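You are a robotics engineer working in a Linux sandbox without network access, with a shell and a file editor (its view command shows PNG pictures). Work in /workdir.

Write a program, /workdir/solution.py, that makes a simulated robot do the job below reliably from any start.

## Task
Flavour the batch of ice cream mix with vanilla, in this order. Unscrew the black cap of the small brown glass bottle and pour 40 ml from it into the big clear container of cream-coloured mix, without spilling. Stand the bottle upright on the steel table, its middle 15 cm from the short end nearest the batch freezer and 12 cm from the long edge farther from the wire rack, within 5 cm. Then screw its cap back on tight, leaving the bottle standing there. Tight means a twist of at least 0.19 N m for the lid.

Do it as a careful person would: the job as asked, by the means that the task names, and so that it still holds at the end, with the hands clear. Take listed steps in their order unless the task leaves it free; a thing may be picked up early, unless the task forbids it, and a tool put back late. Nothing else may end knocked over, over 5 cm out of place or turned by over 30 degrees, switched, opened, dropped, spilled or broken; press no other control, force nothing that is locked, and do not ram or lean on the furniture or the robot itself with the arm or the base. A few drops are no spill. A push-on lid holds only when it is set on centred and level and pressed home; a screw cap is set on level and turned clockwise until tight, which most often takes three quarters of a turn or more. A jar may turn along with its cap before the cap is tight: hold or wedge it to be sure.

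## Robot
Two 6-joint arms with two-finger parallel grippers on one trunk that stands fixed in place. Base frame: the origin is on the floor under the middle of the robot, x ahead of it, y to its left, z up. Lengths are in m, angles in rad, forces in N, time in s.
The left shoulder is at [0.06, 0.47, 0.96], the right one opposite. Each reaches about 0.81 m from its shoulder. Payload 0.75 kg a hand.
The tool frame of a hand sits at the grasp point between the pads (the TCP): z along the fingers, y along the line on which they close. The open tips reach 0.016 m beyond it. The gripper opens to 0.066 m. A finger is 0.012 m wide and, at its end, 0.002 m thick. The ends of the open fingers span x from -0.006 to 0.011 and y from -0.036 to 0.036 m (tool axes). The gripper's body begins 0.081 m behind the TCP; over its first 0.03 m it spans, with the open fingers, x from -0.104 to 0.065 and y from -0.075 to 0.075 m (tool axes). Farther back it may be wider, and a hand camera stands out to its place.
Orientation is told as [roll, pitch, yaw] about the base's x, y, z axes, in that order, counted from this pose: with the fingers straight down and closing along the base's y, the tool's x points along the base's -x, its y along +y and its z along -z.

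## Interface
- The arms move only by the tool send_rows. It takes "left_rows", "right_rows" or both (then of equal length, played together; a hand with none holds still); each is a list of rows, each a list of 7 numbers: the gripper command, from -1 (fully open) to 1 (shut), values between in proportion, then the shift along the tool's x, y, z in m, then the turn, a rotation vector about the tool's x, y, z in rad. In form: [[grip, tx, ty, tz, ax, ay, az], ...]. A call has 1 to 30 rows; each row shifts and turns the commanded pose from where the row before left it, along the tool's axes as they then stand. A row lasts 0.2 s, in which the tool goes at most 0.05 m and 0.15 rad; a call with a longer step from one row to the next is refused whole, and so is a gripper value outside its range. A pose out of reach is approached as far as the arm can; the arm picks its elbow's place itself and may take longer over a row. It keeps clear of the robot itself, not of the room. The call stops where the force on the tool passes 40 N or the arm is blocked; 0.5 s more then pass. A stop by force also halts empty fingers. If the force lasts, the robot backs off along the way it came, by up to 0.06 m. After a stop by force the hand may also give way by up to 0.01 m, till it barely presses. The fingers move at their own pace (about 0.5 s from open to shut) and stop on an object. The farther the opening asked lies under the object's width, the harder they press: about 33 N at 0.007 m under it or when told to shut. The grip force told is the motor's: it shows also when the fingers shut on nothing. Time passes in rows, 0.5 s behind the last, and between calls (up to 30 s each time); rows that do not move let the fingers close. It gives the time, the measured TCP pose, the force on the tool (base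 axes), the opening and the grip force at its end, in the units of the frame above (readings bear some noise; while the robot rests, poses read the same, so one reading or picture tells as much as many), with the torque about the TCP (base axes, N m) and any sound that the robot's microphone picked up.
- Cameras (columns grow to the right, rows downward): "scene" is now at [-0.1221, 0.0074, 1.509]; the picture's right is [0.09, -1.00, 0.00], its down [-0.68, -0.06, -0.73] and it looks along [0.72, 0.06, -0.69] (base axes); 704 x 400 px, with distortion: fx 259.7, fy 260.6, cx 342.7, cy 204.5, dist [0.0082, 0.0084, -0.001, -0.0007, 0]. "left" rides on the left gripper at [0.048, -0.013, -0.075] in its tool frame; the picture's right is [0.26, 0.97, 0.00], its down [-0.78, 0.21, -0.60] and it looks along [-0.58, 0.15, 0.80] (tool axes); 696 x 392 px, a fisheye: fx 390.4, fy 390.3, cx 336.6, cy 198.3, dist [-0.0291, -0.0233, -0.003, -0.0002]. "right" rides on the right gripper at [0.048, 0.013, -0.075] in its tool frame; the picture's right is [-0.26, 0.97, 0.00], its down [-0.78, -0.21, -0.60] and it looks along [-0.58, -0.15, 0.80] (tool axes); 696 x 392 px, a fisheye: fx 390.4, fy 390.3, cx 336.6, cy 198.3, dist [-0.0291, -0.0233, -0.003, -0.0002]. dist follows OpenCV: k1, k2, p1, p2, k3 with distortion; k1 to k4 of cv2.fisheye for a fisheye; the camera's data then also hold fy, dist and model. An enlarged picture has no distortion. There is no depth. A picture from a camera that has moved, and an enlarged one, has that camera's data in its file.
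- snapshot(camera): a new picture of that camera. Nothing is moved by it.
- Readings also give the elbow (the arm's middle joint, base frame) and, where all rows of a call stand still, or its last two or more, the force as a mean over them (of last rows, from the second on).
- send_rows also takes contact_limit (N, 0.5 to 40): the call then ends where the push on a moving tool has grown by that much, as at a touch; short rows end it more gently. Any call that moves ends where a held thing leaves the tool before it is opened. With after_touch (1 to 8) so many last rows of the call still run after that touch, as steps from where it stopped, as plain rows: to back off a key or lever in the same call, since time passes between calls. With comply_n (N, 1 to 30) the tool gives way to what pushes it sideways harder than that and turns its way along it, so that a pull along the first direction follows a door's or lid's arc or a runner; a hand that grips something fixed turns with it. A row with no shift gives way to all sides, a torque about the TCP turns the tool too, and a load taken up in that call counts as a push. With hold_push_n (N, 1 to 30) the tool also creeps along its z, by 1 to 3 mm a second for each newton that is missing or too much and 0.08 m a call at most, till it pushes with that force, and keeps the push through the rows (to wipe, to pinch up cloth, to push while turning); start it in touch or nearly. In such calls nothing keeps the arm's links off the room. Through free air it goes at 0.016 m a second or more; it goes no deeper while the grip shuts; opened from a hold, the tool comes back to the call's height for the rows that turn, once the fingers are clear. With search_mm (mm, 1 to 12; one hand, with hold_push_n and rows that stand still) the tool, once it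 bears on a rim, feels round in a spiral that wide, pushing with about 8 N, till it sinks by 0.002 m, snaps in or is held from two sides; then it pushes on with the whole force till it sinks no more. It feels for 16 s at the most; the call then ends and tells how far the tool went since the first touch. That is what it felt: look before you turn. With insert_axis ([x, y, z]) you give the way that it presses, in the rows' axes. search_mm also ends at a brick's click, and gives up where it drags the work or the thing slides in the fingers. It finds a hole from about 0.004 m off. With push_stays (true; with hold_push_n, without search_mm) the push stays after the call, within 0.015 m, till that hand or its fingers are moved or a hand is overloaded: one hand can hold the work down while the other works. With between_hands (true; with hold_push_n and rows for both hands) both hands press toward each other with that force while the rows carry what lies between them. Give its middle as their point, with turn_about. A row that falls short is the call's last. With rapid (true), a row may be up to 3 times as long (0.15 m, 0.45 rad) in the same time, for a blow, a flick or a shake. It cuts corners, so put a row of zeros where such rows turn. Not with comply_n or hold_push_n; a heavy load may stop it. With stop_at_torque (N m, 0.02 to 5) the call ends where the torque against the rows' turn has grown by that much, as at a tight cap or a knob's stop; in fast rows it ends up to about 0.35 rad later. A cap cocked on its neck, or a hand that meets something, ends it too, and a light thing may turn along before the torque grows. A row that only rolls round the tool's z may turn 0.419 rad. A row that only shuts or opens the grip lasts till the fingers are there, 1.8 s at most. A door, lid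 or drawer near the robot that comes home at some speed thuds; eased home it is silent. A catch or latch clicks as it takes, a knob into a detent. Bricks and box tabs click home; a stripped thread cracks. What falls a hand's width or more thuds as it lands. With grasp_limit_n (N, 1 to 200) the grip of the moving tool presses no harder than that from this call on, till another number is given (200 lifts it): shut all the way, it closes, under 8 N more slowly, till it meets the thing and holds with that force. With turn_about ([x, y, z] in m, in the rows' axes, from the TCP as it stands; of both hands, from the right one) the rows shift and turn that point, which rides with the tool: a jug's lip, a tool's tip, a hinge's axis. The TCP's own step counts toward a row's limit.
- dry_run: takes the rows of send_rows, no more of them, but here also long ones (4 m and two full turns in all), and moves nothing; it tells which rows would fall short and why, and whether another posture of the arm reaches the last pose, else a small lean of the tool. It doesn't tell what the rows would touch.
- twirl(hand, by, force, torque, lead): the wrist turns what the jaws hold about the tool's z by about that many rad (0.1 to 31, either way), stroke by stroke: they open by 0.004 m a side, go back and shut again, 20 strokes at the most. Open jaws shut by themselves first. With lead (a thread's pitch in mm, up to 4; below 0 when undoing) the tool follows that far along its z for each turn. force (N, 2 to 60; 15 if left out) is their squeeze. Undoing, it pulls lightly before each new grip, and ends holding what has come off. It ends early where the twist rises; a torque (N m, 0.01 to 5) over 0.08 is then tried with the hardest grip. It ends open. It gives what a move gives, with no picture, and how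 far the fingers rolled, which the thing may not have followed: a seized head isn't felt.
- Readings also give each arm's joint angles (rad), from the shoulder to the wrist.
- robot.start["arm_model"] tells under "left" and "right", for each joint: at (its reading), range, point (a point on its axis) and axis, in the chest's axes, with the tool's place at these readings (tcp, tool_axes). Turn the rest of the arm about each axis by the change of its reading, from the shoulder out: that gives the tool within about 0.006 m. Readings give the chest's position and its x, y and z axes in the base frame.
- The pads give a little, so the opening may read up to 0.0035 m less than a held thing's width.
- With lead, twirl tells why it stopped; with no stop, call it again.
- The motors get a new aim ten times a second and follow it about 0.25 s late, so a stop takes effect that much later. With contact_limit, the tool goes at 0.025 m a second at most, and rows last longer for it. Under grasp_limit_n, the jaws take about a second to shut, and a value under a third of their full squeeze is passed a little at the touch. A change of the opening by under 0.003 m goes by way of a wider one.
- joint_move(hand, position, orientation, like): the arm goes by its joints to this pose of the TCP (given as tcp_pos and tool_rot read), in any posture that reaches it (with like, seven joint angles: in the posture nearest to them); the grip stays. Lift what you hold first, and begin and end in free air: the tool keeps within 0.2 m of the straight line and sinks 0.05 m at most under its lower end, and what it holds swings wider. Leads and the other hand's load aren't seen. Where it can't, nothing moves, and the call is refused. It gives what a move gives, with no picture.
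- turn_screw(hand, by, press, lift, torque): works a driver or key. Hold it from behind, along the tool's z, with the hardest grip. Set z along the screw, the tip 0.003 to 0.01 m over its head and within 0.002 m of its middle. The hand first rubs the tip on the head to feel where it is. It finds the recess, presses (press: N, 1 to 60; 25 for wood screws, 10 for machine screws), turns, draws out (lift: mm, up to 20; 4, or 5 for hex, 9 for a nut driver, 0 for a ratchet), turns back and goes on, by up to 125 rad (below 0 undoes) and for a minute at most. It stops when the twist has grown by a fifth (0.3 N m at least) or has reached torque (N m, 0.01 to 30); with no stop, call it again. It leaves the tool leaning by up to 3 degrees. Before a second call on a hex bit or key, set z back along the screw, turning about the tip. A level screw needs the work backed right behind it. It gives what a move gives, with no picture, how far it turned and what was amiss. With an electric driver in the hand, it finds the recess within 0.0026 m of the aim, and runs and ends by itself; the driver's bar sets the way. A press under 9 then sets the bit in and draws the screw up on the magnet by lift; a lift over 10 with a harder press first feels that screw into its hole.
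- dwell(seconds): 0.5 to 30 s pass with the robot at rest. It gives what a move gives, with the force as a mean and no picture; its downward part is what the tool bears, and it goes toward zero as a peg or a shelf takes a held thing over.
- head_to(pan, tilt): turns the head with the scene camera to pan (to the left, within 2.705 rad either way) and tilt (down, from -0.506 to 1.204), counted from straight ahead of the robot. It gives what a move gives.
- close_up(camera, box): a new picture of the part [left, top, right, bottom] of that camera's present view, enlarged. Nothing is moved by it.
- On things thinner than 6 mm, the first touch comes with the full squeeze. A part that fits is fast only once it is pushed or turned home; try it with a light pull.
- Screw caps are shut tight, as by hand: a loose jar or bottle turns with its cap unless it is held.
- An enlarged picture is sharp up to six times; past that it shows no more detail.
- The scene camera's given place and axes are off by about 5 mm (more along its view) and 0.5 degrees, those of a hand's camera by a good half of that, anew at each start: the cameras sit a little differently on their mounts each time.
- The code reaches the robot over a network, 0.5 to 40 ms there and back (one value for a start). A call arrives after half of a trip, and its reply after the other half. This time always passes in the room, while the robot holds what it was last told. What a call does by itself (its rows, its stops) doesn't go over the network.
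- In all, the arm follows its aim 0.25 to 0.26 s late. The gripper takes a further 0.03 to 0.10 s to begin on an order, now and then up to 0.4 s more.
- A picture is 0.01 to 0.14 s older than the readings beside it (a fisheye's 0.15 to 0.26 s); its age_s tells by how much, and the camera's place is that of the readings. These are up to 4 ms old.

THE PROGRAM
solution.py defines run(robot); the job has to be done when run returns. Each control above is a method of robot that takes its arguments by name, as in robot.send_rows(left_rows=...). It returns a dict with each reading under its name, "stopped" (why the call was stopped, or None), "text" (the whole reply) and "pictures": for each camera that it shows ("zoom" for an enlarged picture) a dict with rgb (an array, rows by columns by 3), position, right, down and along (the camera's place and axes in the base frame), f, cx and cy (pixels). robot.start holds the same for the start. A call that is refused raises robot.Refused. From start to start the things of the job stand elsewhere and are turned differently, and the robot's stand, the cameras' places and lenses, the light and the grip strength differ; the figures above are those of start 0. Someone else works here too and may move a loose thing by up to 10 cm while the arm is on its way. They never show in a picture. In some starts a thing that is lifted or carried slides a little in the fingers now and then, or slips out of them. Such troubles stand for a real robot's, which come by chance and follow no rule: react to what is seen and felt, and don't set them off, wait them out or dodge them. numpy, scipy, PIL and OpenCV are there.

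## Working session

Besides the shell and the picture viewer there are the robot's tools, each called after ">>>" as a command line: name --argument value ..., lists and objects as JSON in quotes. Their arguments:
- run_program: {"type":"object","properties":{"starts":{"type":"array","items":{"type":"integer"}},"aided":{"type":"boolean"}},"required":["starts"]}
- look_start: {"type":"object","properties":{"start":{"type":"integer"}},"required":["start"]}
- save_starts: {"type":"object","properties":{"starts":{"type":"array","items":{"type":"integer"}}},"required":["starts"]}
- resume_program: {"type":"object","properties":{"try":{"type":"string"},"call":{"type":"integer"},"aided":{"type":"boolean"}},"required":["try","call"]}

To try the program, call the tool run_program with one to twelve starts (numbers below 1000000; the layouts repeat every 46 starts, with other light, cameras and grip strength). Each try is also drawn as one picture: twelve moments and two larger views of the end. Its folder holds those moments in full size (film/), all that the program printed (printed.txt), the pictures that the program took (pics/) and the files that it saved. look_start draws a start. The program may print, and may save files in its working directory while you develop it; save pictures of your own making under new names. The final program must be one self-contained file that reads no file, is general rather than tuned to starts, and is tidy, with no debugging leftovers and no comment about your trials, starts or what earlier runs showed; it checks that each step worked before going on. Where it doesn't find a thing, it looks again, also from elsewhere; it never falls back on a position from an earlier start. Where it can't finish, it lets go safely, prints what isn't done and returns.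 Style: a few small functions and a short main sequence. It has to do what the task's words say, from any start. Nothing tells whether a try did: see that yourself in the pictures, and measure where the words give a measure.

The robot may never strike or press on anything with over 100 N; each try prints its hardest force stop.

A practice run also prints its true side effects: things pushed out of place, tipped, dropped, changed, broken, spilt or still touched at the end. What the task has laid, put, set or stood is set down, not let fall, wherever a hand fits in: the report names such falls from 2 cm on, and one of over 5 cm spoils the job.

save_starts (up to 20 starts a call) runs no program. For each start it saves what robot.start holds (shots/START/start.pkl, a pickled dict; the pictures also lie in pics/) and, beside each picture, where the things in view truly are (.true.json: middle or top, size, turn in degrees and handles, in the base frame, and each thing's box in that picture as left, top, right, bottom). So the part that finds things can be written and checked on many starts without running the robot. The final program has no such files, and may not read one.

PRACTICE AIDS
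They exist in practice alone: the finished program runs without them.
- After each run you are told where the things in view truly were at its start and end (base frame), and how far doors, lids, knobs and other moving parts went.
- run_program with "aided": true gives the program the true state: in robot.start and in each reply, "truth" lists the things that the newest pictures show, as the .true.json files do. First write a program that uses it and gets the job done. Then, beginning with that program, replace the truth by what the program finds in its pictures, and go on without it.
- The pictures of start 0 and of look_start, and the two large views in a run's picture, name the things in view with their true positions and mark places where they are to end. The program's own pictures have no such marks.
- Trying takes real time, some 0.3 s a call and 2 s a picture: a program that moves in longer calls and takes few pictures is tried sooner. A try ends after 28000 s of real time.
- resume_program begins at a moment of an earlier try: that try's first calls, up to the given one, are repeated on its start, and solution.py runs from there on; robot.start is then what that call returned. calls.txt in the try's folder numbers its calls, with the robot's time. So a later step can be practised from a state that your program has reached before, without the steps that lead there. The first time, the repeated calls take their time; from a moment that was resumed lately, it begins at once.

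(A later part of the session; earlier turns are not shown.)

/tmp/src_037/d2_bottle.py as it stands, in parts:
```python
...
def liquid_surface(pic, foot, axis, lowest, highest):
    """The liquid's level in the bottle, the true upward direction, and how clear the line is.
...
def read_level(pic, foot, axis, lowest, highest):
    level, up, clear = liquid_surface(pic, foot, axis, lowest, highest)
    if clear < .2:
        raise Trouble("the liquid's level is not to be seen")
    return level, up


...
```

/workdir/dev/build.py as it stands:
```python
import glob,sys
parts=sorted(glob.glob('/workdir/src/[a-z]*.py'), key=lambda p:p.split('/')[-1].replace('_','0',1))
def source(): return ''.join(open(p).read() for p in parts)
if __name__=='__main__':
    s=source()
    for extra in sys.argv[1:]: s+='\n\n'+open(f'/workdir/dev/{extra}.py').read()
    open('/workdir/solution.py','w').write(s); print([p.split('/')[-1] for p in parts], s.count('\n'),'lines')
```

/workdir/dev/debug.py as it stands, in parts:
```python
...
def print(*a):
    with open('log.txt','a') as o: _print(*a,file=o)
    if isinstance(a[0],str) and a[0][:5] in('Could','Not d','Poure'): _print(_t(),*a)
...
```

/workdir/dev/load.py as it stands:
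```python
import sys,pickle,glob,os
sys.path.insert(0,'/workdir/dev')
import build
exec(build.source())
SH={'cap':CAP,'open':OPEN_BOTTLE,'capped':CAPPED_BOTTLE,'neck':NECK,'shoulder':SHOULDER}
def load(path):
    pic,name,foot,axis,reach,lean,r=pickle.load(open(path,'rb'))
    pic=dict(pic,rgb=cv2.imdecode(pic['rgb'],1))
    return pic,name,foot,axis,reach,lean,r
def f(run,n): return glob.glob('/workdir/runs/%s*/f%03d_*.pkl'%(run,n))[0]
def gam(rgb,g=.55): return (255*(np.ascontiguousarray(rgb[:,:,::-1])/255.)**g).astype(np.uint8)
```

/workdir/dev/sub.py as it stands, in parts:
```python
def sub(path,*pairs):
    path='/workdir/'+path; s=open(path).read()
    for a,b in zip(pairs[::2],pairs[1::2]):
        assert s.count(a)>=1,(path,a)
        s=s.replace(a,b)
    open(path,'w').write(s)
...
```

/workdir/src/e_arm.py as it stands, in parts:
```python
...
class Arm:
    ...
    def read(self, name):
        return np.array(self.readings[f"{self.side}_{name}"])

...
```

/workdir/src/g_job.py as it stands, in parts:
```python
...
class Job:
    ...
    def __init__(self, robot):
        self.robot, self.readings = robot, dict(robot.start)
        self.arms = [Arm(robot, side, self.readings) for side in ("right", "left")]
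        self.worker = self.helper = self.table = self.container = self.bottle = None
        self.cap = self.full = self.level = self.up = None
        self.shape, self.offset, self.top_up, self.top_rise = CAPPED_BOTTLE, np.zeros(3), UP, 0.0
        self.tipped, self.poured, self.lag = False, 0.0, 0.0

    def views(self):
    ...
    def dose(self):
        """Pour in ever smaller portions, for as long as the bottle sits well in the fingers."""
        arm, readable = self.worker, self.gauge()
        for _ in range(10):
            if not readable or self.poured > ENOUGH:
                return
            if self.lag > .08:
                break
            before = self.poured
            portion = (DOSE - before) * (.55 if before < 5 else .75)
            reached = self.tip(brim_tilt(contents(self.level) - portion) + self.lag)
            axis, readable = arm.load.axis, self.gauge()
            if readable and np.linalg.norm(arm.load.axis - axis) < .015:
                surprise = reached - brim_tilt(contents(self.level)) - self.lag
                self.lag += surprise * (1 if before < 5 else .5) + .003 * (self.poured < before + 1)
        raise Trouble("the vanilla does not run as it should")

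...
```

```bash
cd /workdir; grep -n "#296" runs/038_start22/log.txt | head -2; awk '/SET_CAP/{f=1} f' runs/038_start22/log.txt | grep -v "  fit " | head -75 | cut -c1-200; echo; awk '/TIGHTEN/{f=1} f' runs/038_start24/log.txt | head -40 | cut -c1-200
```

```text
299:[370.4 #296]   STOPPED send_rows stopped in row 8 (right hand): the force on the tool passed its limit at 40 N (the readings are from after the stop); the commanded pose is now the measured one
[330.9 #258] SET_CAP 
[331.9 #259]   settle r [0.426, -0.092, 1.093] err [-0.0, -0.7, -7.3] [-0.7, 0.4, 1.2] q [0.78, 0.62, 0.0, 0.56, 0.06, 1.83, -2.84] F38 w27.3 (1)
[334.7 #262]   settle r [0.425, -0.093, 1.091] err [-0.6, -1.1, 2.7] [0.1, -0.1, 0.3] q [0.78, 0.6, 0.0, 0.56, 0.06, 1.83, -2.82] F14 w27.3 (1)
[338.8 #266]   settle r [0.411, -0.096, 1.081] err [-0.0, 1.3, 1.4] [0.5, -0.3, -0.2] q [0.8, 0.61, 0.0, 0.59, 0.06, 1.87, -2.81] F8 w27.3 (2)
[346.6 #272]   settle r [0.411, -0.095, 1.061] err [-0.5, -0.4, 0.7] [0.1, 0.0, 0.1] q [0.8, 0.65, 0.0, 0.59, 0.06, 1.9, -2.81] F18 w27.3 (4)
[347.6 #274]   AIM right est [-0.7, -0.6] h 154.7 true [-0.9, -0.5] h 153.5
[351.4 #276]   settle r [0.411, -0.095, 1.05] err [-0.6, 0.4, 0.1] [-0.2, -0.1, 0.2] q [0.8, 0.69, 0.0, 0.56, 0.06, 1.93, -2.81] F5 w27.3 (2)
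[352.5 #278]   AIM right est [-1.5, -1.1] h 139.1 true [-1.8, -0.9] h 140.5
[362.7 #287]   settle r [0.412, -0.095, 1.049] err [0.3, 0.4, -1.8] [-0.1, -0.0, -0.0] q [0.8, 0.68, 0.0, 0.58, 0.06, 1.91, -2.8] F23 w27.3 (9)
      down [0.4108, -0.0944, 1.0453] lag 1.1900 F [-14.9 -16.4  -8.5]
      down [0.4105, -0.0946, 1.0448] lag 1.1936 F [-18.3 -18.4  -7.1]
      down [0.4113, -0.0943, 1.0449] lag 1.1977 F [-11.1 -11.5   1.7]
[367.9 #291]   touch_down r True at [0.412, -0.0936, 1.0451] (4)
[369.0 #293]   AIM right est [-0.9, -0.6] h 133.8 true [-0.9, -0.5] h 134.5
[370.4 #296]   STOPPED send_rows stopped in row 8 (right hand): the force on the tool passed its limit at 40 N (the readings are from after the stop); the commanded pose is now the measured one
[378.9 #300]   settle r [0.415, -0.094, 1.065] err [0.1, -0.5, 1.5] [0.3, -0.2, 0.0] q [0.79, 0.64, 0.0, 0.6, 0.06, 1.87, -2.81] F12 w27.3 (5)
[380.0 #302]   AIM right est [2.7, 0.6] h 158.6 true [2.7, 1.4] h 157.5
[383.4 #304]   settle r [0.412, -0.094, 1.05] err [-1.1, -0.1, 0.2] [-0.3, 0.3, 0.0] q [0.8, 0.69, 0.0, 0.56, 0.06, 1.93, -2.8] F14 w27.3 (2)
[384.4 #306]   AIM right est [-2.2, -1.2] h 142.9 true [-2.7, -1.4] h 140.5
[389.4 #310]   settle r [0.413, -0.094, 1.046] err [-0.7, -0.5, 0.3] [-0.2, 0.1, 0.1] q [0.8, 0.68, 0.0, 0.58, 0.06, 1.91, -2.81] F7 w27.3 (4)
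      down [0.4142, -0.0932, 1.0423] lag 1.1750 F [-13.7 -12.5  -6.6]
      down [0.4129, -0.0952, 1.0415] lag 1.1756 F [-21.1 -21.1 -13.1]
      down [0.4126, -0.094, 1.0366] lag 1.1746 F [-14.7 -15.1  -8.8]
      down [0.413, -0.0939, 1.0361] lag 1.1688 F [17.  16.4 12.3]
      down [0.4127, -0.0941, 1.036] lag 1.1726 F [23.3 22.4 19.3]
      down [0.4123, -0.0941, 1.0362] lag 1.1854 F [-11.1 -12.6   0.3]
[398.2 #317]   touch_down r True at [0.4118, -0.0944, 1.0363] (7)
[399.3 #319]   AIM right est [-0.2, 0.0] h 125.3 true [0.0, 0.0] h 126.5
[402.7 #322]   set_grip r -0.3 w 0.0433 F 0 (1)
[407.1 #326]   settle r [0.414, -0.094, 1.038] err [-0.1, -1.0, 1.1] [-0.2, 0.2, -0.1] q [0.79, 0.72, 0.0, 0.55, 0.06, 1.94, -2.8] F21 w43.3 (4)
[408.2 #327]   set_grip r 1.0 w 0.0273 F 33 (1)
[409.2 #328] TIGHTEN  
[415.3 #329]   twist 3.30 -> turn -0.49 z 1.0380 T 0.04 Fz -15 w 0.0273 
[416.5 #330]   set_grip r -0.3 w 0.0425 F 0 (1)
[419.0 #331]   twist -3.29 -> turn 2.78 z 1.0352 T -0.05 Fz 4 w 0.0425 
[420.2 #332]   settle r [0.413, -0.094, 1.038] err [1.0, -1.0, -1.6] [-0.5, 0.3, 0.6] q [0.79, 0.71, 0.0, 0.56, 0.06, 1.93, -2.79] F34 w42.5 (1)
[421.3 #333]   set_grip r 1.0 w 0.0277 F 33 (1)
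[421.3 #334]   STOPPED send_rows stopped in row 16 (right hand): the torque grew by the amount asked; the commanded pose is now the measured one
[425.5 #334]   twist 3.29 -> turn 1.06 z 1.0353 T -0.26 Fz -4 w 0.0277 True
[426.2 #335]   twist 0.03 -> turn 1.06 z 1.0353 T -0.08 Fz -4 w 0.0277 
[427.0 #336]   twist 0.03 -> turn 1.05 z 1.0353 T 0.31 Fz 7 w 0.0277 
[427.7 #337]   twist 0.03 -> turn 1.03 z 1.0353 T 0.45 Fz -0 w 0.0277 
[428.5 #338]   twist 0.03 -> turn 1.02 z 1.0352 T 0.82 Fz 12 w 0.0277 
[428.5 #338]   withstands 0.45 (4)
[428.5 #338]   tighten 5.02 (10)
[428.5 #338] LET_GO
[430.7 #340]   set_grip r -1.0 w 0.0655 F 0 (1)
[432.4 #341]   settle r [0.412, -0.091, 1.114] err [1.4, 1.3, -11.6] [-1.3, 0.8, -0.2] q [0.82, 0.6, 0.0, 0.54, -0.01, 1.86, -0.96] F7 w65.5 (1)
[433.9 #342]   swing r [0.264, -0.25, 1.204] err [6.6, 5.6, -8.4] [-0.9, 0.8, 0.1] q [0.82, -0.05, 0.0, 1.17, -0.0, 2.05, -0.97] F19 w65.5 (1)
[436.2 #343]   swing r [0.306, -0.207, 1.34] err [5.6, 5.6, -8.9] [-1.3, 1.0, 0.1] q [0.82, -0.52, 0.0, 1.65, 0.0, 0.68, -0.01] F16 w65.5 (1)
[437.5 #344]   swing r [0.404, -0.364, 1.34] err [7.1, 4.8, -8.4] [-0.6, 1.3, 0.4] q [0.31, -0.52, 0.0, 1.65, -0.01, 0.68, 0.0] F15 w65.5 (1)
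[438.4 #345]   set_grip r -1.0 w 0.0655 F 0 (1)
[439.6 #346]   set_grip l -1.0 w 0.0659 F 0 (1)
[441.9 #347]   settle l [0.383, -0.061, 0.97] err [0.2, -1.2, -6.9] [0.4, 0.1, -0.2] q [1.02, 0.49, 0.0, 1.76, -0.02, -0.45, -0.0] F18 w65.9 (1)
[444.9 #348]   settle l [0.308, 0.065, 1.003] err [1.2, 1.0, 7.6] [-0.3, -0.4, 0.5] q [1.02, 0.01, 0.0, 2.33, -0.01, -0.56, -0.02] F14 w65.9 (1)
[447.0 #349]   swing l [0.249, 0.164, 1.34] err [4.4, -7.8, -14.2] [1.4, 1.1, -0.0] q [1.02, -0.52, 0.0, 1.67, 0.0, 0.67, 0.0] F8 w65.9 (1)
[448.6 #350]   swing l [0.404, 0.364, 1.34] err [5.0, -3.0, -11.3] [0.6, 1.5, -0.4] q [0.3, -0.53, 0.0, 1.66, -0.0, 0.68, -0.0] F10 w65.9 (1)
[449.5 #351]   set_grip l -1.0 w 0.0659 F 0 (1)
[449.5 #351] CHECK
        TRUE vanilla [0.41, -0.086, 0.957] yaw 127.0 tilt 0
        TRUE clear m [0.6, -0.207, 1.032] yaw 177.0 tilt 0
        TRUE lid [0.41, -0.086, 1.021] yaw -115.0 tilt 0
[449.5 #352]   find_container 1.68 [0.595, -0.212, 0.89]
        TRUE vanilla [0.41, -0.086, 0.957] yaw 127.0 tilt 0
        TRUE clear m [0.6, -0.207, 1.032] yaw 177.0 tilt 0
        TRUE lid [0.41, -0.086, 1.021] yaw -115.0 tilt 0
Poured 44 ml; the bottle stands at its place, its cap tight.

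[299.9 #240] TIGHTEN  
[305.4 #241]   twist 2.90 -> turn -0.10 z 1.0366 T 0.06 Fz 1 w 0.0273 
[306.5 #242]   set_grip r -0.3 w 0.0425 F 0 (1)
[308.8 #243]   twist -2.90 -> turn 2.79 z 1.0355 T -0.01 Fz 6 w 0.0425 
[308.8 #243]   settle r [0.332, -0.141, 1.037] err [0.6, 0.7, -1.1] [0.0, 0.0, 0.0] q [0.87, 0.24, 0.0, 1.34, 0.01, 1.57, -2.79] F8 w42.5 (0)
[309.9 #244]   set_grip r 1.0 w 0.0273 F 33 (1)
[315.4 #245]   twist 2.90 -> turn -0.09 z 1.0340 T 0.03 Fz 4 w 0.0273 
[316.5 #246]   set_grip r -0.3 w 0.0425 F 0 (1)
[318.9 #247]   twist -2.90 -> turn 2.79 z 1.0316 T -0.02 Fz -2 w 0.0425 
[319.9 #248]   settle r [0.332, -0.14, 1.034] err [-1.1, -1.6, -0.5] [-0.3, 0.3, 0.2] q [0.87, 0.24, 0.0, 1.34, 0.02, 1.58, -2.81] F13 w42.5 (1)
[321.0 #249]   set_grip r 1.0 w 0.0270 F 33 (1)
[321.0 #250]   STOPPED send_rows stopped in row 14 (right hand): the torque grew by the amount asked; the commanded pose is now the measured one
[324.5 #250]   twist 2.90 -> turn 1.29 z 1.0337 T -0.38 Fz -0 w 0.0270 True
[325.2 #251]   twist 0.03 -> turn 1.29 z 1.0337 T -0.01 Fz -0 w 0.0270 
[325.9 #252]   twist 0.03 -> turn 1.28 z 1.0337 T 0.42 Fz 1 w 0.0270 
[326.7 #253]   twist 0.03 -> turn 1.26 z 1.0337 T 0.42 Fz -0 w 0.0270 
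[327.4 #254]   twist 0.03 -> turn 1.22 z 1.0337 T 0.44 Fz -0 w 0.0270 
[328.1 #255]   twist 0.03 -> turn 1.20 z 1.0336 T 0.41 Fz -0 w 0.0270 
[328.8 #256]   twist 0.03 -> turn 1.17 z 1.0336 T 0.52 Fz 0 w 0.0270 
[329.6 #257]   twist 0.03 -> turn 1.15 z 1.0337 T 0.68 Fz 0 w 0.0270 
[329.6 #257]   withstands 0.52 (7)
[329.6 #257]   tighten 7.29 (17)
[329.6 #257] LET_GO
[331.7 #259]   set_grip r -1.0 w 0.0660 F 0 (1)
[333.4 #260]   settle r [0.329, -0.138, 1.114] err [-0.5, -4.3, 10.8] [1.0, -0.9, -0.7] q [0.89, 0.25, 0.0, 1.02, -0.0, 1.85, -1.1] F21 w66.0 (1)
[334.5 #261]   swing r [0.249, -0.237, 1.204] err [5.7, 6.5, -7.7] [-0.8, 0.7, -0.1] q [0.89, -0.05, 0.0, 1.16, 0.0, 2.05, -1.1] F17 w66.0 (1)
[336.7 #262]   swing r [0.287, -0.191, 1.34] err [4.3, 5.1, -8.7] [-1.4, 0.5, 0.3] q [0.89, -0.52, 0.0, 1.65, 0.0, 0.68, -0.01] F14 w66.0 (1)
[338.1 #263]   swing r [0.404, -0.364, 1.34] err [6.4, 4.1, -8.7] [-0.5, 1.3, 0.4] q [0.3, -0.52, 0.0, 1.65, 0.0, 0.68, -0.0] F14 w66.0 (1)
[339.0 #264]   set_grip r -1.0 w 0.0660 F 0 (1)
[339.9 #265]   set_grip l -1.0 w 0.0660 F 0 (1)
[342.2 #266]   settle l [0.314, -0.108, 0.977] err [1.4, -0.3, -6.2] [0.5, 0.3, 0.4] q [1.16, 0.51, 0.0, 1.71, 0.01, -0.44, 0.04] F20 w66.0 (1)
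[345.2 #267]   settle l [0.255, 0.027, 1.006] err [-1.3, 0.7, 5.6] [-0.4, -0.6, -0.4] q [1.15, 0.04, 0.0, 2.3, -0.02, -0.58, 0.05] F15 w66.0 (1)
[347.4 #268]   swing l [0.206, 0.141, 1.34] err [3.5, -9.0, -14.2] [1.8, 0.8, -0.0] q [1.16, -0.52, 0.0, 1.66, -0.01, 0.67, 0.0] F8 w66.0 (1)
[349.0 #269]   swing l [0.404, 0.364, 1.34] err [6.6, -3.6, -12.3] [0.5, 1.7, -0.4] q [0.3, -0.52, 0.0, 1.66, 0.01, 0.68, -0.01] F2 w66.0 (1)
[349.9 #270]   set_grip l -1.0 w 0.0660 F 0 (1)
[349.9 #270] CHECK
        TRUE vanilla [0.331, -0.142, 0.957] yaw 106.0 tilt 0
        TRUE clear m [0.555, -0.156, 1.032] yaw -178.0 tilt 0
        TRUE lid [0.331, -0.142, 1.021] yaw -61.0 tilt 0
[349.9 #271]   find_container 1.89 [0.564, -0.163, 0.89]
```

```bash
cd /workdir; ls runs | tr '\n' ' '; echo; grep -H "Could" runs/*/log.txt | cut -c1-150
```

```text
002_start1 004_start0 005_start0 006_start5 007_start31 008_start0 009_start0 010_start0 011_start0 012_start0 013_start0 014_start0 015_start0 016_start0 017_start0 018_start0 019_start0 020_start0 021_start0 022_start1 022_start6 023_start0 024_start0 025_start0 025_start1 025_start4 025_start5 026_start5 027_start1 028_start4 029_start4 030_start0 030_start1 030_start4 030_start5 031_start0 032_start1 032_start2 032_start4 032_start6 033_start6 034_start11 034_start13 034_start3 034_start4 034_start7 034_start8 035_start14 035_start20 035_start21 035_start29 035_start31 035_start33 036_start10 036_start15 036_start16 036_start18 036_start26 036_start9 037_start77 038_start12 038_start17 038_start19 038_start22 038_start23 038_start24 
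runs/034_start11/log.txt:Could not screw the cap on: the left hand has not got hold.
runs/034_start11/log.txt:Could not screw the cap on: the left hand has not got hold.
runs/034_start11/log.txt:Could not screw the cap on: the left hand has not got hold.
runs/034_start11/log.txt:Could not screw the cap on: the left hand has not got hold.
runs/034_start3/log.txt:Could not unscrew the cap: the left arm was stopped: stopped (left hand): the force on the tool passed its limit at 40 N (the 
runs/034_start7/log.txt:Could not screw the cap on: the left hand has not got hold.
runs/035_start14/log.txt:Could not unscrew the cap: what the left hand held has slipped.
runs/035_start14/log.txt:Could not let go: what the left hand held has slipped.
runs/035_start20/log.txt:Could not screw the cap on: the right camera does not see the thing where it was.
runs/035_start20/log.txt:Could not screw the cap on: the right camera does not see the thing where it was.
runs/035_start20/log.txt:Could not screw the cap on: the right camera does not see the thing where it was.
runs/035_start20/log.txt:Could not screw the cap on: the cap is not to be seen standing.
runs/035_start20/log.txt:Could not screw the cap on: the right camera does not see the thing where it was.
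runs/035_start21/log.txt:Could not screw the cap on: the cap does not go onto the neck.
runs/035_start31/log.txt:Could not pour the vanilla: what the right hand held has slipped.
runs/035_start31/log.txt:Could not screw the cap on: the right hand has not got hold.
runs/035_start31/log.txt:Could not screw the cap on: the right hand has not got hold.
runs/035_start31/log.txt:Could not screw the cap on: the right hand has not got hold.
runs/035_start31/log.txt:Could not screw the cap on: the right arm was stopped: stopped in row 6 (right hand): the held thing left the tool; the comma
runs/035_start31/log.txt:Could not screw the cap on: the right arm was stopped: stopped in row 4 (right hand): the held thing left the tool; the comma
runs/035_start31/log.txt:Could not screw the cap on: the right hand has not got hold.
runs/035_start33/log.txt:Could not unscrew the cap: what the left hand held has slipped.
runs/036_start10/log.txt:Could not pour the vanilla: the liquid's level is not to be seen.
runs/036_start26/log.txt:Could not unscrew the cap: what the right hand held has slipped.
runs/038_start17/log.txt:Could not pour the vanilla: the liquid's level is not to be seen.
```

```bash
cd /workdir; for r in 035_start14 035_start31 035_start33 036_start26; do echo "=== $r"; grep -B9 -A14 -m1 "has slipped" runs/$r/log.txt | grep -v "  fit " | cut -c1-190; done; grep -l -i "slip" runs/0[0-3]*/printed.txt
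```

```text
=== 035_start14
[ 32.7 #23]   settle l [0.227, 0.244, 0.97] err [0.9, 1.2, 0.5] [1.7, -0.8, -0.4] q [1.68, -0.17, 0.0, 2.74, 1.55, -1.3, -0.73] F8 w66.0 (1)
[ 35.4 #26]   settle l [0.26, 0.236, 0.963] err [0.7, -2.8, 2.5] [-1.5, 0.1, 0.3] q [1.5, -0.11, 0.0, 2.7, 1.39, -1.2, -0.64] F11 w66.0 (1)
[ 40.3 #31]   settle l [0.283, 0.23, 0.958] err [-0.1, 1.0, -1.0] [0.4, 0.4, 0.3] q [1.38, -0.06, 0.0, 2.68, 1.29, -1.14, -0.64] F5 w66.0 (3)
[ 42.0 #32]   set_grip l 1.0 w 0.0552 F 33 (1)
[ 44.5 #34]   settle l [0.282, 0.232, 0.982] err [-0.3, 2.0, -6.5] [0.9, 0.5, 0.1] q [1.39, -0.16, 0.0, 2.66, 1.35, -1.11, -0.77] F17 w55.2 (1)
[ 44.5 #34] STAND_BOTTLE left [0.306, 0.193, 0.89]
Could not unscrew the cap: what the left hand held has slipped.
[ 46.6 #35] RECOVER
[ 46.6 #35] LET_GO
[ 48.6 #37]   set_grip r -1.0 w 0.0660 F 0 (1)
[ 49.5 #38]   set_grip r -1.0 w 0.0660 F 0 (1)
=== 035_start31
[160.2 #120]   settle r [0.318, -0.274, 0.982] err [-1.5, -1.4, -0.2] [0.3, 0.3, 0.2] q [0.11, -0.21, 0.0, 2.72, -1.23, -1.08, 0.59] F11 w66.0 (1)
[162.8 #123]   settle r [0.332, -0.244, 0.972] err [0.8, -0.7, -0.5] [-0.1, 0.3, -0.1] q [0.26, -0.1, 0.0, 2.66, -1.07, -1.02, 0.5] F12 w66.0 (1)
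[165.8 #126]   settle r [0.342, -0.222, 0.966] err [-0.1, -0.6, -0.2] [-0.4, -0.1, -0.1] q [0.35, -0.03, 0.0, 2.61, -0.96, -0.99, 0.43] F12 w66.0 (1)
[167.0 #127]   set_grip r 1.0 w 0.0548 F 33 (1)
[167.9 #128]   liquid_surface level 0.0834 up [-0.028, 0.011, 1.0] clear 0.54 vol 198.0
[170.6 #130]   settle r [0.342, -0.222, 0.991] err [-0.5, -0.1, 0.8] [-0.1, 0.2, 0.2] q [0.35, -0.13, 0.0, 2.58, -1.05, -0.92, 0.57] F17 w55.0 (2)
[170.6 #131]   STOPPED send_rows stopped in row 6 (right hand): the held thing left the tool; the commanded pose is now the measured one
Could not pour the vanilla: what the right hand held has slipped.
[172.7 #131] RECOVER
[172.7 #131] LET_GO
[174.7 #133]   set_grip l -1.0 w 0.0660 F 0 (1)
[175.6 #134]   set_grip l -1.0 w 0.0660 F 0 (1)
[177.7 #135]   settle r [0.311, -0.251, 1.06] err [-0.3, 0.0, -4.5] [-0.9, 0.4, 0.4] q [0.73, -0.63, 0.0, 2.67, 0.11, -0.24, -0.14] F13 w0.0 (1)
[179.8 #136]   settle r [0.259, -0.295, 1.075] err [0.8, -1.2, 1.8] [0.2, -1.0, 1.3] q [0.71, -1.03, 0.0, 2.77, 0.37, 0.04, -0.42] F13 w0.0 (1)
[181.7 #137]   swing r [0.334, -0.236, 1.34] err [-0.1, 0.2, -6.8] [-0.5, 0.4, -0.1] q [0.71, -0.55, 0.0, 1.67, -0.01, 0.67, 0.0] F14 w0.0 (1)
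[182.9 #138]   swing r [0.404, -0.364, 1.34] err [-0.1, 1.8, -6.0] [-0.3, 0.8, 0.3] q [0.3, -0.55, 0.0, 1.66, 0.0, 0.68, -0.0] F12 w0.0 (1)
[185.1 #139]   set_grip r -1.0 w 0.0660 F 0 (1)
[185.1 #139] POUR
        TRUE vanilla [0.346, -0.203, 0.957] yaw 126.0 tilt 0
        TRUE clear m [0.627, -0.294, 1.032] yaw -14.0 tilt 0
[185.1 #140]   find_container 1.82 [0.627, -0.3, 0.89]
        TRUE vanilla [0.346, -0.203, 0.957] yaw 126.0 tilt 0
=== 035_start33
[ 24.4 #18]   swing l [0.369, 0.21, 1.101] err [-0.0, 0.5, -0.6] [0.2, 0.4, 0.2] q [0.7, -0.42, 0.0, 2.39, 0.02, -0.18, -0.02] F7 w66.0 (1)
[ 29.7 #22]   settle l [0.429, 0.16, 0.984] err [0.9, 0.8, 0.0] [0.6, -0.5, 0.2] q [0.7, 0.1, 0.0, 2.32, 0.01, -0.64, -0.02] F12 w66.0 (4)
[ 32.8 #25]   settle l [0.475, 0.143, 0.981] err [-1.0, -0.7, 2.4] [-0.2, -0.3, -0.4] q [0.67, 0.23, 0.0, 2.16, -0.01, -0.65, 0.03] F11 w66.0 (1)
[ 35.5 #28]   settle l [0.499, 0.121, 0.974] err [0.6, 1.7, -0.0] [-0.3, 0.8, 0.5] q [0.67, 0.33, 0.0, 2.03, 0.01, -0.6, 0.04] F13 w66.0 (1)
[ 38.5 #31]   settle l [0.515, 0.105, 0.968] err [-0.0, 0.1, -1.0] [0.6, -0.3, 0.0] q [0.68, 0.4, 0.0, 1.94, 0.0, -0.58, 0.01] F14 w66.0 (1)
[ 39.6 #32]   set_grip l 1.0 w 0.0553 F 33 (1)
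Could not unscrew the cap: what the left hand held has slipped.
[ 44.3 #35] RECOVER
[ 44.3 #35] LET_GO
[ 46.2 #37]   set_grip r -1.0 w 0.0660 F 0 (1)
[ 47.2 #38]   set_grip r -1.0 w 0.0660 F 0 (1)
=== 036_start26
[ 35.2 #24]   settle r [0.345, -0.091, 0.973] err [1.6, -0.1, -1.0] [-0.7, -0.4, -0.1] q [0.92, 0.11, 0.0, 2.35, 0.01, -0.66, 0.03] F8 w66.0 (2)
[ 38.0 #27]   settle r [0.366, -0.064, 0.966] err [1.1, 1.0, -1.4] [0.0, 0.1, -0.2] q [0.92, 0.22, 0.0, 2.23, 0.01, -0.66, 0.05] F12 w66.0 (1)
[ 43.3 #32]   settle r [0.381, -0.044, 0.961] err [0.4, 0.3, -0.4] [-0.1, 0.1, -0.2] q [0.92, 0.28, 0.0, 2.14, 0.0, -0.62, 0.04] F5 w66.0 (3)
[ 44.4 #33]   set_grip r 1.0 w 0.0554 F 33 (1)
[ 48.4 #36]   settle r [0.381, -0.043, 0.987] err [0.9, -0.4, 2.5] [0.4, -0.2, -0.2] q [0.92, 0.22, 0.0, 2.12, 0.01, -0.55, 0.04] F12 w55.4 (2)
[ 48.4 #36] STAND_BOTTLE right [0.359, -0.096, 0.89]
[ 48.4 #37]   STOPPED send_rows stopped in row 6 (right hand): the held thing left the tool; the commanded pose is now the measured one
Could not unscrew the cap: what the right hand held has slipped.
[ 50.0 #37] RECOVER
[ 50.0 #37] LET_GO
[ 51.9 #39]   set_grip l -1.0 w 0.0660 F 0 (1)
[ 52.8 #40]   set_grip l -1.0 w 0.0660 F 0 (1)
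[ 54.9 #41]   settle r [0.341, -0.115, 1.013] err [0.6, 1.7, -11.1] [-1.0, 0.9, -0.0] q [0.9, -0.02, 0.0, 2.41, 0.0, -0.61, 0.05] F15 w0.0 (1)
[ 57.4 #42]   settle r [0.267, -0.209, 1.035] err [-0.3, -1.1, 3.1] [0.9, -1.1, -0.2] q [0.91, -0.56, 0.0, 2.76, 0.02, -0.47, 0.03] F13 w0.0 (1)
[ 59.4 #43]   swing r [0.282, -0.187, 1.34] err [0.7, 0.5, -6.9] [-0.4, 0.2, -0.2] q [0.91, -0.55, 0.0, 1.67, -0.01, 0.66, 0.0] F13 w0.0 (1)
[ 60.8 #44]   swing r [0.404, -0.364, 1.34] err [0.1, 1.5, -5.9] [-0.3, 0.9, 0.5] q [0.3, -0.54, 0.0, 1.66, 0.01, 0.68, -0.01] F12 w0.0 (1)
[ 62.1 #45]   set_grip r -1.0 w 0.0660 F 0 (1)
        TRUE vanilla [0.392, -0.038, 0.957] yaw 162.0 tilt 0
        TRUE clear m [0.58, -0.143, 1.032] yaw 102.0 tilt 0
runs/035_start14/printed.txt
runs/035_start31/printed.txt
runs/035_start33/printed.txt
runs/036_start26/printed.txt
```

```bash
cd /workdir; cat > /tmp/levels.py <<'E'
exec(open('/workdir/dev/load.py').read())
import re
for run in sys.argv[1:]:
    log=open(f'/workdir/runs/{run}/log.txt').read().split('\n')
    out=[];side=False;phase='pre'
    for i,l in enumerate(log):
        if 'HOLD_BOTTLE' in l: side=True;got=[]
        m=re.search(r'fit (\d+) close_in (open|capped)',l)
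        if m and side: got.append(int(m.group(1)))
        if 'set_grip' in l and side and got:
            side=False; rs=[]
            for n in got[-2:]:
                pic,name,foot,axis,reach,lean,r=load(glob.glob(f'/workdir/runs/{run}/f{n:03d}_*.pkl')[0])
                lv,up,c=liquid_surface(pic,r[0],r[1],.06,.09); rs.append('%.1f(%.2f)'%(lv*1e3,c))
            out.append('S:'+'/'.join(rs))
        if 'tip aim' in l and phase=='pre': phase='post'; out.append('| TIP |')
        m=re.search(r'liquid_surface level (\S+) up \[-0.9.*clear (\S+)',l)
        if m: out.append('h%.1f'%(float(m.group(1))*1e3))
    print(run,*out,[l for l in log if 'Poured' in l][0][:13])
E
python3 /tmp/levels.py 036_start{9,10,15,16,18,26} 038_start{12,17,19,22,23,24}
```

```text
036_start9 S:83.6(0.49)/85.6(0.39) S:84.4(0.41)/85.4(0.27) S:82.6(0.46)/83.4(0.63) h84.6 | TIP | h74.4 h70.6 h68.4 S:86.0(0.12)/68.8(0.22) Poured 38 ml;
036_start10 S:83.6(0.60)/83.6(0.51) S:83.0(0.34)/83.8(0.52) S:83.8(0.55)/83.8(0.66) h84.6 S:83.8(0.52)/83.2(0.62) h84.8 | TIP | h73.4 h68.6 S:67.0(0.12)/68.6(0.22) Poured 38 ml;
036_start15 S:83.2(0.54)/83.8(0.52) S:82.6(0.55)/83.8(0.52) h83.8 | TIP | h76.8 h72.0 h70.4 h66.2 S:66.8(0.04)/66.6(0.07) Poured 43 ml;
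036_start16 S:83.0(0.59)/83.8(0.63) S:82.8(0.54)/83.6(0.56) h84.0 | TIP | h74.0 h69.6 h68.4 S:72.8(0.32)/67.0(0.57) Poured 38 ml;
036_start18 S:83.4(0.66)/83.8(0.61) S:83.4(0.53)/84.2(0.53) S:83.0(0.57)/83.8(0.53) h84.8 | TIP | h74.1 h69.3 h68.3 S:66.4(0.25)/66.2(0.32) Poured 39 ml;
036_start26 S:83.4(0.51)/83.4(0.47) S:83.4(0.51)/83.6(0.54) S:84.2(0.51)/84.6(0.26) S:83.0(0.58)/83.4(0.51) h83.8 | TIP | h76.0 h70.0 h67.0 S:82.8(0.05)/68.4(0.04) Poured 41 ml;
038_start12 S:83.4(0.57)/84.0(0.65) S:82.6(0.54)/83.0(0.62) h83.6 | TIP | h77.5 h70.9 h69.7 h68.3 h67.9 S:86.0(0.11)/68.6(0.25) Poured 38 ml;
038_start17 S:84.0(0.36)/84.4(0.50) S:83.4(0.57)/84.0(0.55) S:83.0(0.53)/84.2(0.55) h84.6 S:83.0(0.53)/83.8(0.59) h84.4 | TIP | h74.3 h71.1 h70.1 h68.9 h67.7 S:82.6(0.03)/68.4(0.03) Poured 40 ml;
038_start19 S:84.2(0.55)/84.2(0.42) S:82.8(0.54)/83.6(0.50) h84.0 | TIP | h74.8 h69.4 h69.2 h66.2 S:66.0(0.12)/65.4(0.20) Poured 43 ml;
038_start22 S:83.6(0.59)/84.0(0.55) S:83.0(0.64)/84.4(0.56) S:83.0(0.66)/83.8(0.50) h84.8 | TIP | h73.9 h66.5 S:65.0(0.26)/65.6(0.51) Poured 44 ml;
038_start23 S:83.2(0.46)/84.2(0.45) S:84.4(0.51)/84.0(0.60) h84.4 | TIP | h73.6 h67.8 S:72.2(0.45)/67.2(0.71) Poured 40 ml;
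038_start24 S:83.8(0.57)/84.4(0.44) S:83.0(0.55)/83.8(0.52) h84.6 | TIP | h74.2 h70.4 h68.6 S:67.0(0.33)/67.6(0.58) Poured 38 ml;
```

```bash
cd /workdir; python3 - <<'E'
exec(open('/workdir/dev/sub.py').read())
sub('src/d2_bottle.py','if clear < .2:','if clear < .14:')
sub('src/g_job.py',
'''        self.tipped, self.poured, self.lag = False, 0.0, 0.0
''','''        self.tipped, self.poured, self.lag, self.lag_known = False, 0.0, 0.0, False
''',
'''(.55 if before < 5 else .75)''','''(.75 if self.lag_known else .55)''',
'''                self.lag += surprise * (1 if before < 5 else .5) + .003 * (self.poured < before + 1)
''','''                self.lag += surprise * (.5 if self.lag_known else 1)
                self.lag += .003 * (self.poured < before + 1)
                self.lag_known |= self.poured > before + 4
''',
'''        """Pour in ever smaller portions, for as long as the bottle sits well in the fingers."""
''','''        """Pour in ever smaller portions, for as long as the bottle sits well in the fingers.

        Each portion shows how far the true tilt lags behind the one that the arm reads.
        """
''')
E
python3 dev/build.py debug
```

```text
['a_head.py', 'b_geom.py', 'c_scene.py', 'd_fit.py', 'd2_bottle.py', 'e_arm.py', 'f_pose.py', 'g_job.py'] 1429 lines
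```

>>> run_program --starts '[25,27,28,30,32]' --aided true

```text
start 25: the program ran to its end; ended at 450 s after 346 calls; force stops 0; side effects: none; picture: runs/039_start25/film.png
truly, at the start (base frame, m): vanilla extract bottle middle [0.293, 0.202, 0.957], turned -20.0 degrees; clear mix container middle [0.57, 0.165, 1.032], turned -7.0 degrees; soap pump middle [0.479, 0.35, 1.066], slid to -0.0 (shut 0.0, open 0.013); big white pail middle [0.45, 0.571, 1.007], turned -20.0 degrees; tall white ice cream tub middle [0.45, 0.571, 1.027], turned -90.0 degrees; lilac hand soap middle [0.475, 0.353, 0.965], turned 2.0 degrees; lid middle [0.293, 0.202, 1.021], turned -20.0 degrees; white spatula middle [0.716, 0.471, 1.011], turned -70.0 degrees; short white ice cream tub middle [0.7, 0.465, 0.998], turned -90.0 degrees
truly, at the end (base frame, m): vanilla extract bottle middle [0.368, 0.059, 0.957], turned 27.0 degrees; clear mix container middle [0.57, 0.165, 1.032], turned -7.0 degrees; soap pump middle [0.479, 0.35, 1.066], slid to -0.0 (shut 0.0, open 0.013); lilac hand soap middle [0.475, 0.353, 0.965], turned 2.0 degrees; big white pail middle [0.45, 0.571, 1.007], turned -20.0 degrees; tall white ice cream tub middle [0.45, 0.571, 1.027], turned -90.0 degrees; lid middle [0.368, 0.059, 1.021], turned 16.0 degrees
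truly, parts that move: soap pump slides from 0 (shut) to 13 (open) mm: -0 at the start, -0 to -0 on the way, -0 at the end
[448.7 #346] Poured 40 ml; the bottle stands at its place, its cap tight.

start 27: the program ran to its end; ended at 434 s after 346 calls; force stops 0; side effects: none; picture: runs/039_start27/film.png
truly, at the start (base frame, m): vanilla extract bottle middle [0.324, -0.007, 0.957], turned -13.0 degrees; clear mix container middle [0.608, -0.251, 1.032], turned 5.0 degrees; big white pail middle [0.45, 0.321, 1.007], turned -20.0 degrees; tall white ice cream tub middle [0.45, 0.321, 1.027], turned -90.0 degrees; white tasting spoon middle [0.471, 0.561, 0.951], turned -50.0 degrees; white tasting spoon middle [0.48, 0.578, 0.946], turned -58.0 degrees; caramel-stained tasting spoon middle [0.491, 0.586, 0.943], turned -66.0 degrees; tub of tasting spoons middle [0.49, 0.588, 0.946], turned -90.0 degrees; white tasting spoon middle [0.504, 0.589, 0.946], turned -74.0 degrees; white tasting spoon middle [0.524, 0.585, 0.952], turned -81.0 degrees; soap pump middle [0.479, 0.1, 1.066], slid to -0.0 (shut 0.0, open 0.013); lid middle [0.745, 0.428, 1.183], turned -80.0 degrees
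truly, at the end (base frame, m): vanilla extract bottle middle [0.355, -0.187, 0.957], turned 136.0 degrees; clear mix container middle [0.608, -0.251, 1.032], turned 5.0 degrees; big white pail middle [0.45, 0.321, 1.007], turned -20.0 degrees; tall white ice cream tub middle [0.45, 0.321, 1.027], turned -90.0 degrees; lid middle [0.355, -0.187, 1.021], turned 150.0 degrees; lid middle [0.745, 0.428, 1.183], turned -80.0 degrees; soap pump middle [0.479, 0.1, 1.066], slid to -0.0 (shut 0.0, open 0.013); white tasting spoon middle [0.471, 0.561, 0.951], turned -50.0 degrees
truly, parts that move: soap pump slides from 0 (shut) to 13 (open) mm: -0 at the start, -0 to -0 on the way, -0 at the end
[433.1 #346] Poured 39 ml; the bottle stands at its place, its cap tight.

start 28: the program ran to its end; ended at 474 s after 372 calls; force stops 0; side effects: none; picture: runs/039_start28/film.png
truly, at the start (base frame, m): vanilla extract bottle middle [0.357, 0.1, 0.957], turned -173.0 degrees; clear mix container middle [0.569, 0.16, 1.032], turned -15.0 degrees; big white pail middle [0.45, 0.571, 1.007], turned -20.0 degrees; soap pump middle [0.479, 0.35, 1.066], slid to -0.0 (shut 0.0, open 0.013); tall white ice cream tub middle [0.45, 0.571, 1.027], turned -90.0 degrees; lilac hand soap middle [0.475, 0.353, 0.965], turned 2.0 degrees; lid middle [0.357, 0.1, 1.021], turned -173.0 degrees; white spatula middle [0.716, 0.471, 1.011], turned -70.0 degrees; short white ice cream tub middle [0.7, 0.465, 0.998], turned -90.0 degrees
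truly, at the end (base frame, m): vanilla extract bottle middle [0.347, 0.054, 0.957], turned 46.0 degrees; clear mix container middle [0.569, 0.16, 1.032], turned -15.0 degrees; soap pump middle [0.479, 0.35, 1.066], slid to -0.0 (shut 0.0, open 0.013); lilac hand soap middle [0.475, 0.353, 0.965], turned 2.0 degrees; big white pail middle [0.45, 0.571, 1.007], turned -20.0 degrees; tall white ice cream tub middle [0.45, 0.571, 1.027], turned -90.0 degrees; lid middle [0.347, 0.054, 1.021], turned 79.0 degrees
truly, parts that move: soap pump slides from 0 (shut) to 13 (open) mm: -0 at the start, -0 to -0 on the way, -0 at the end
[ 55.9 #37] Could not unscrew the cap: the right camera does not see the thing where it was.
[116.4 #84] Could not unscrew the cap: the right hand has not got hold.
[473.2 #372] Poured 40 ml; the bottle stands at its place, its cap tight.

start 30: the program ran to its end; ended at 549 s after 446 calls; force stops 0; side effects: none; picture: runs/039_start30/film.png
truly, at the start (base frame, m): vanilla extract bottle middle [0.336, 0.001, 0.957], turned 73.0 degrees; clear mix container middle [0.578, -0.163, 1.032], turned 177.0 degrees; white tasting spoon middle [0.471, 0.511, 0.951], turned -50.0 degrees; white tasting spoon middle [0.48, 0.528, 0.946], turned -58.0 degrees; big white pail middle [0.45, 0.271, 1.007], turned -20.0 degrees; tall white ice cream tub middle [0.45, 0.271, 1.027], turned -90.0 degrees; caramel-stained tasting spoon middle [0.491, 0.536, 0.943], turned -66.0 degrees; tub of tasting spoons middle [0.49, 0.538, 0.946], turned -90.0 degrees; white tasting spoon middle [0.504, 0.539, 0.946], turned -74.0 degrees; white tasting spoon middle [0.524, 0.535, 0.952], turned -81.0 degrees; sealed sleeve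 of tub lids middle [0.645, 0.705, 1.038], turned -66.0 degrees
truly, at the end (base frame, m): vanilla extract bottle middle [0.344, -0.221, 0.957], turned 166.0 degrees; clear mix container middle [0.578, -0.163, 1.032], turned 177.0 degrees; big white pail middle [0.45, 0.271, 1.007], turned -20.0 degrees; tall white ice cream tub middle [0.45, 0.271, 1.027], turned -90.0 degrees; lid middle [0.344, -0.221, 1.021], turned -176.0 degrees; lid middle [0.745, 0.378, 1.183], turned -80.0 degrees; soap pump middle [0.479, 0.05, 1.066], slid to -0.0 (shut 0.0, open 0.013); tub of tasting spoons middle [0.49, 0.538, 0.946], turned -90.0 degrees
truly, parts that move: soap pump slides from 0 (shut) to 13 (open) mm: -0 at the start, -0 to -0 on the way, -0 at the end
[310.0 #235] Could not pour the vanilla: what the right hand held has slipped.
[548.3 #446] Poured 38 ml; the bottle stands at its place, its cap tight.

start 32: the program ran to its end; ended at 500 s after 394 calls; force stops 0; side effects: none; picture: runs/039_start32/film.png
truly, at the start (base frame, m): vanilla extract bottle middle [0.325, 0.228, 0.957], turned 142.0 degrees; clear mix container middle [0.56, 0.144, 1.032], turned -18.0 degrees; soap pump middle [0.479, 0.35, 1.066], slid to -0.0 (shut 0.0, open 0.013); big white pail middle [0.45, 0.571, 1.007], turned -20.0 degrees; tall white ice cream tub middle [0.45, 0.571, 1.027], turned -90.0 degrees; lid middle [0.325, 0.228, 1.021], turned 142.0 degrees; lilac hand soap middle [0.475, 0.353, 0.965], turned 2.0 degrees; white spatula middle [0.716, 0.471, 1.011], turned -70.0 degrees; short white ice cream tub middle [0.7, 0.465, 0.998], turned -90.0 degrees
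truly, at the end (base frame, m): vanilla extract bottle middle [0.35, 0.052, 0.957], turned 75.0 degrees; clear mix container middle [0.56, 0.144, 1.032], turned -17.0 degrees; soap pump middle [0.479, 0.35, 1.066], slid to -0.0 (shut 0.0, open 0.013); lilac hand soap middle [0.475, 0.353, 0.965], turned 2.0 degrees; big white pail middle [0.45, 0.571, 1.007], turned -20.0 degrees; tall white ice cream tub middle [0.45, 0.571, 1.027], turned -90.0 degrees; lid middle [0.35, 0.052, 1.021], turned 80.0 degrees
truly, parts that move: soap pump slides from 0 (shut) to 13 (open) mm: -0 at the start, -0 to -0 on the way, -0 at the end
[499.6 #394] Poured 42 ml; the bottle stands at its place, its cap tight.
```

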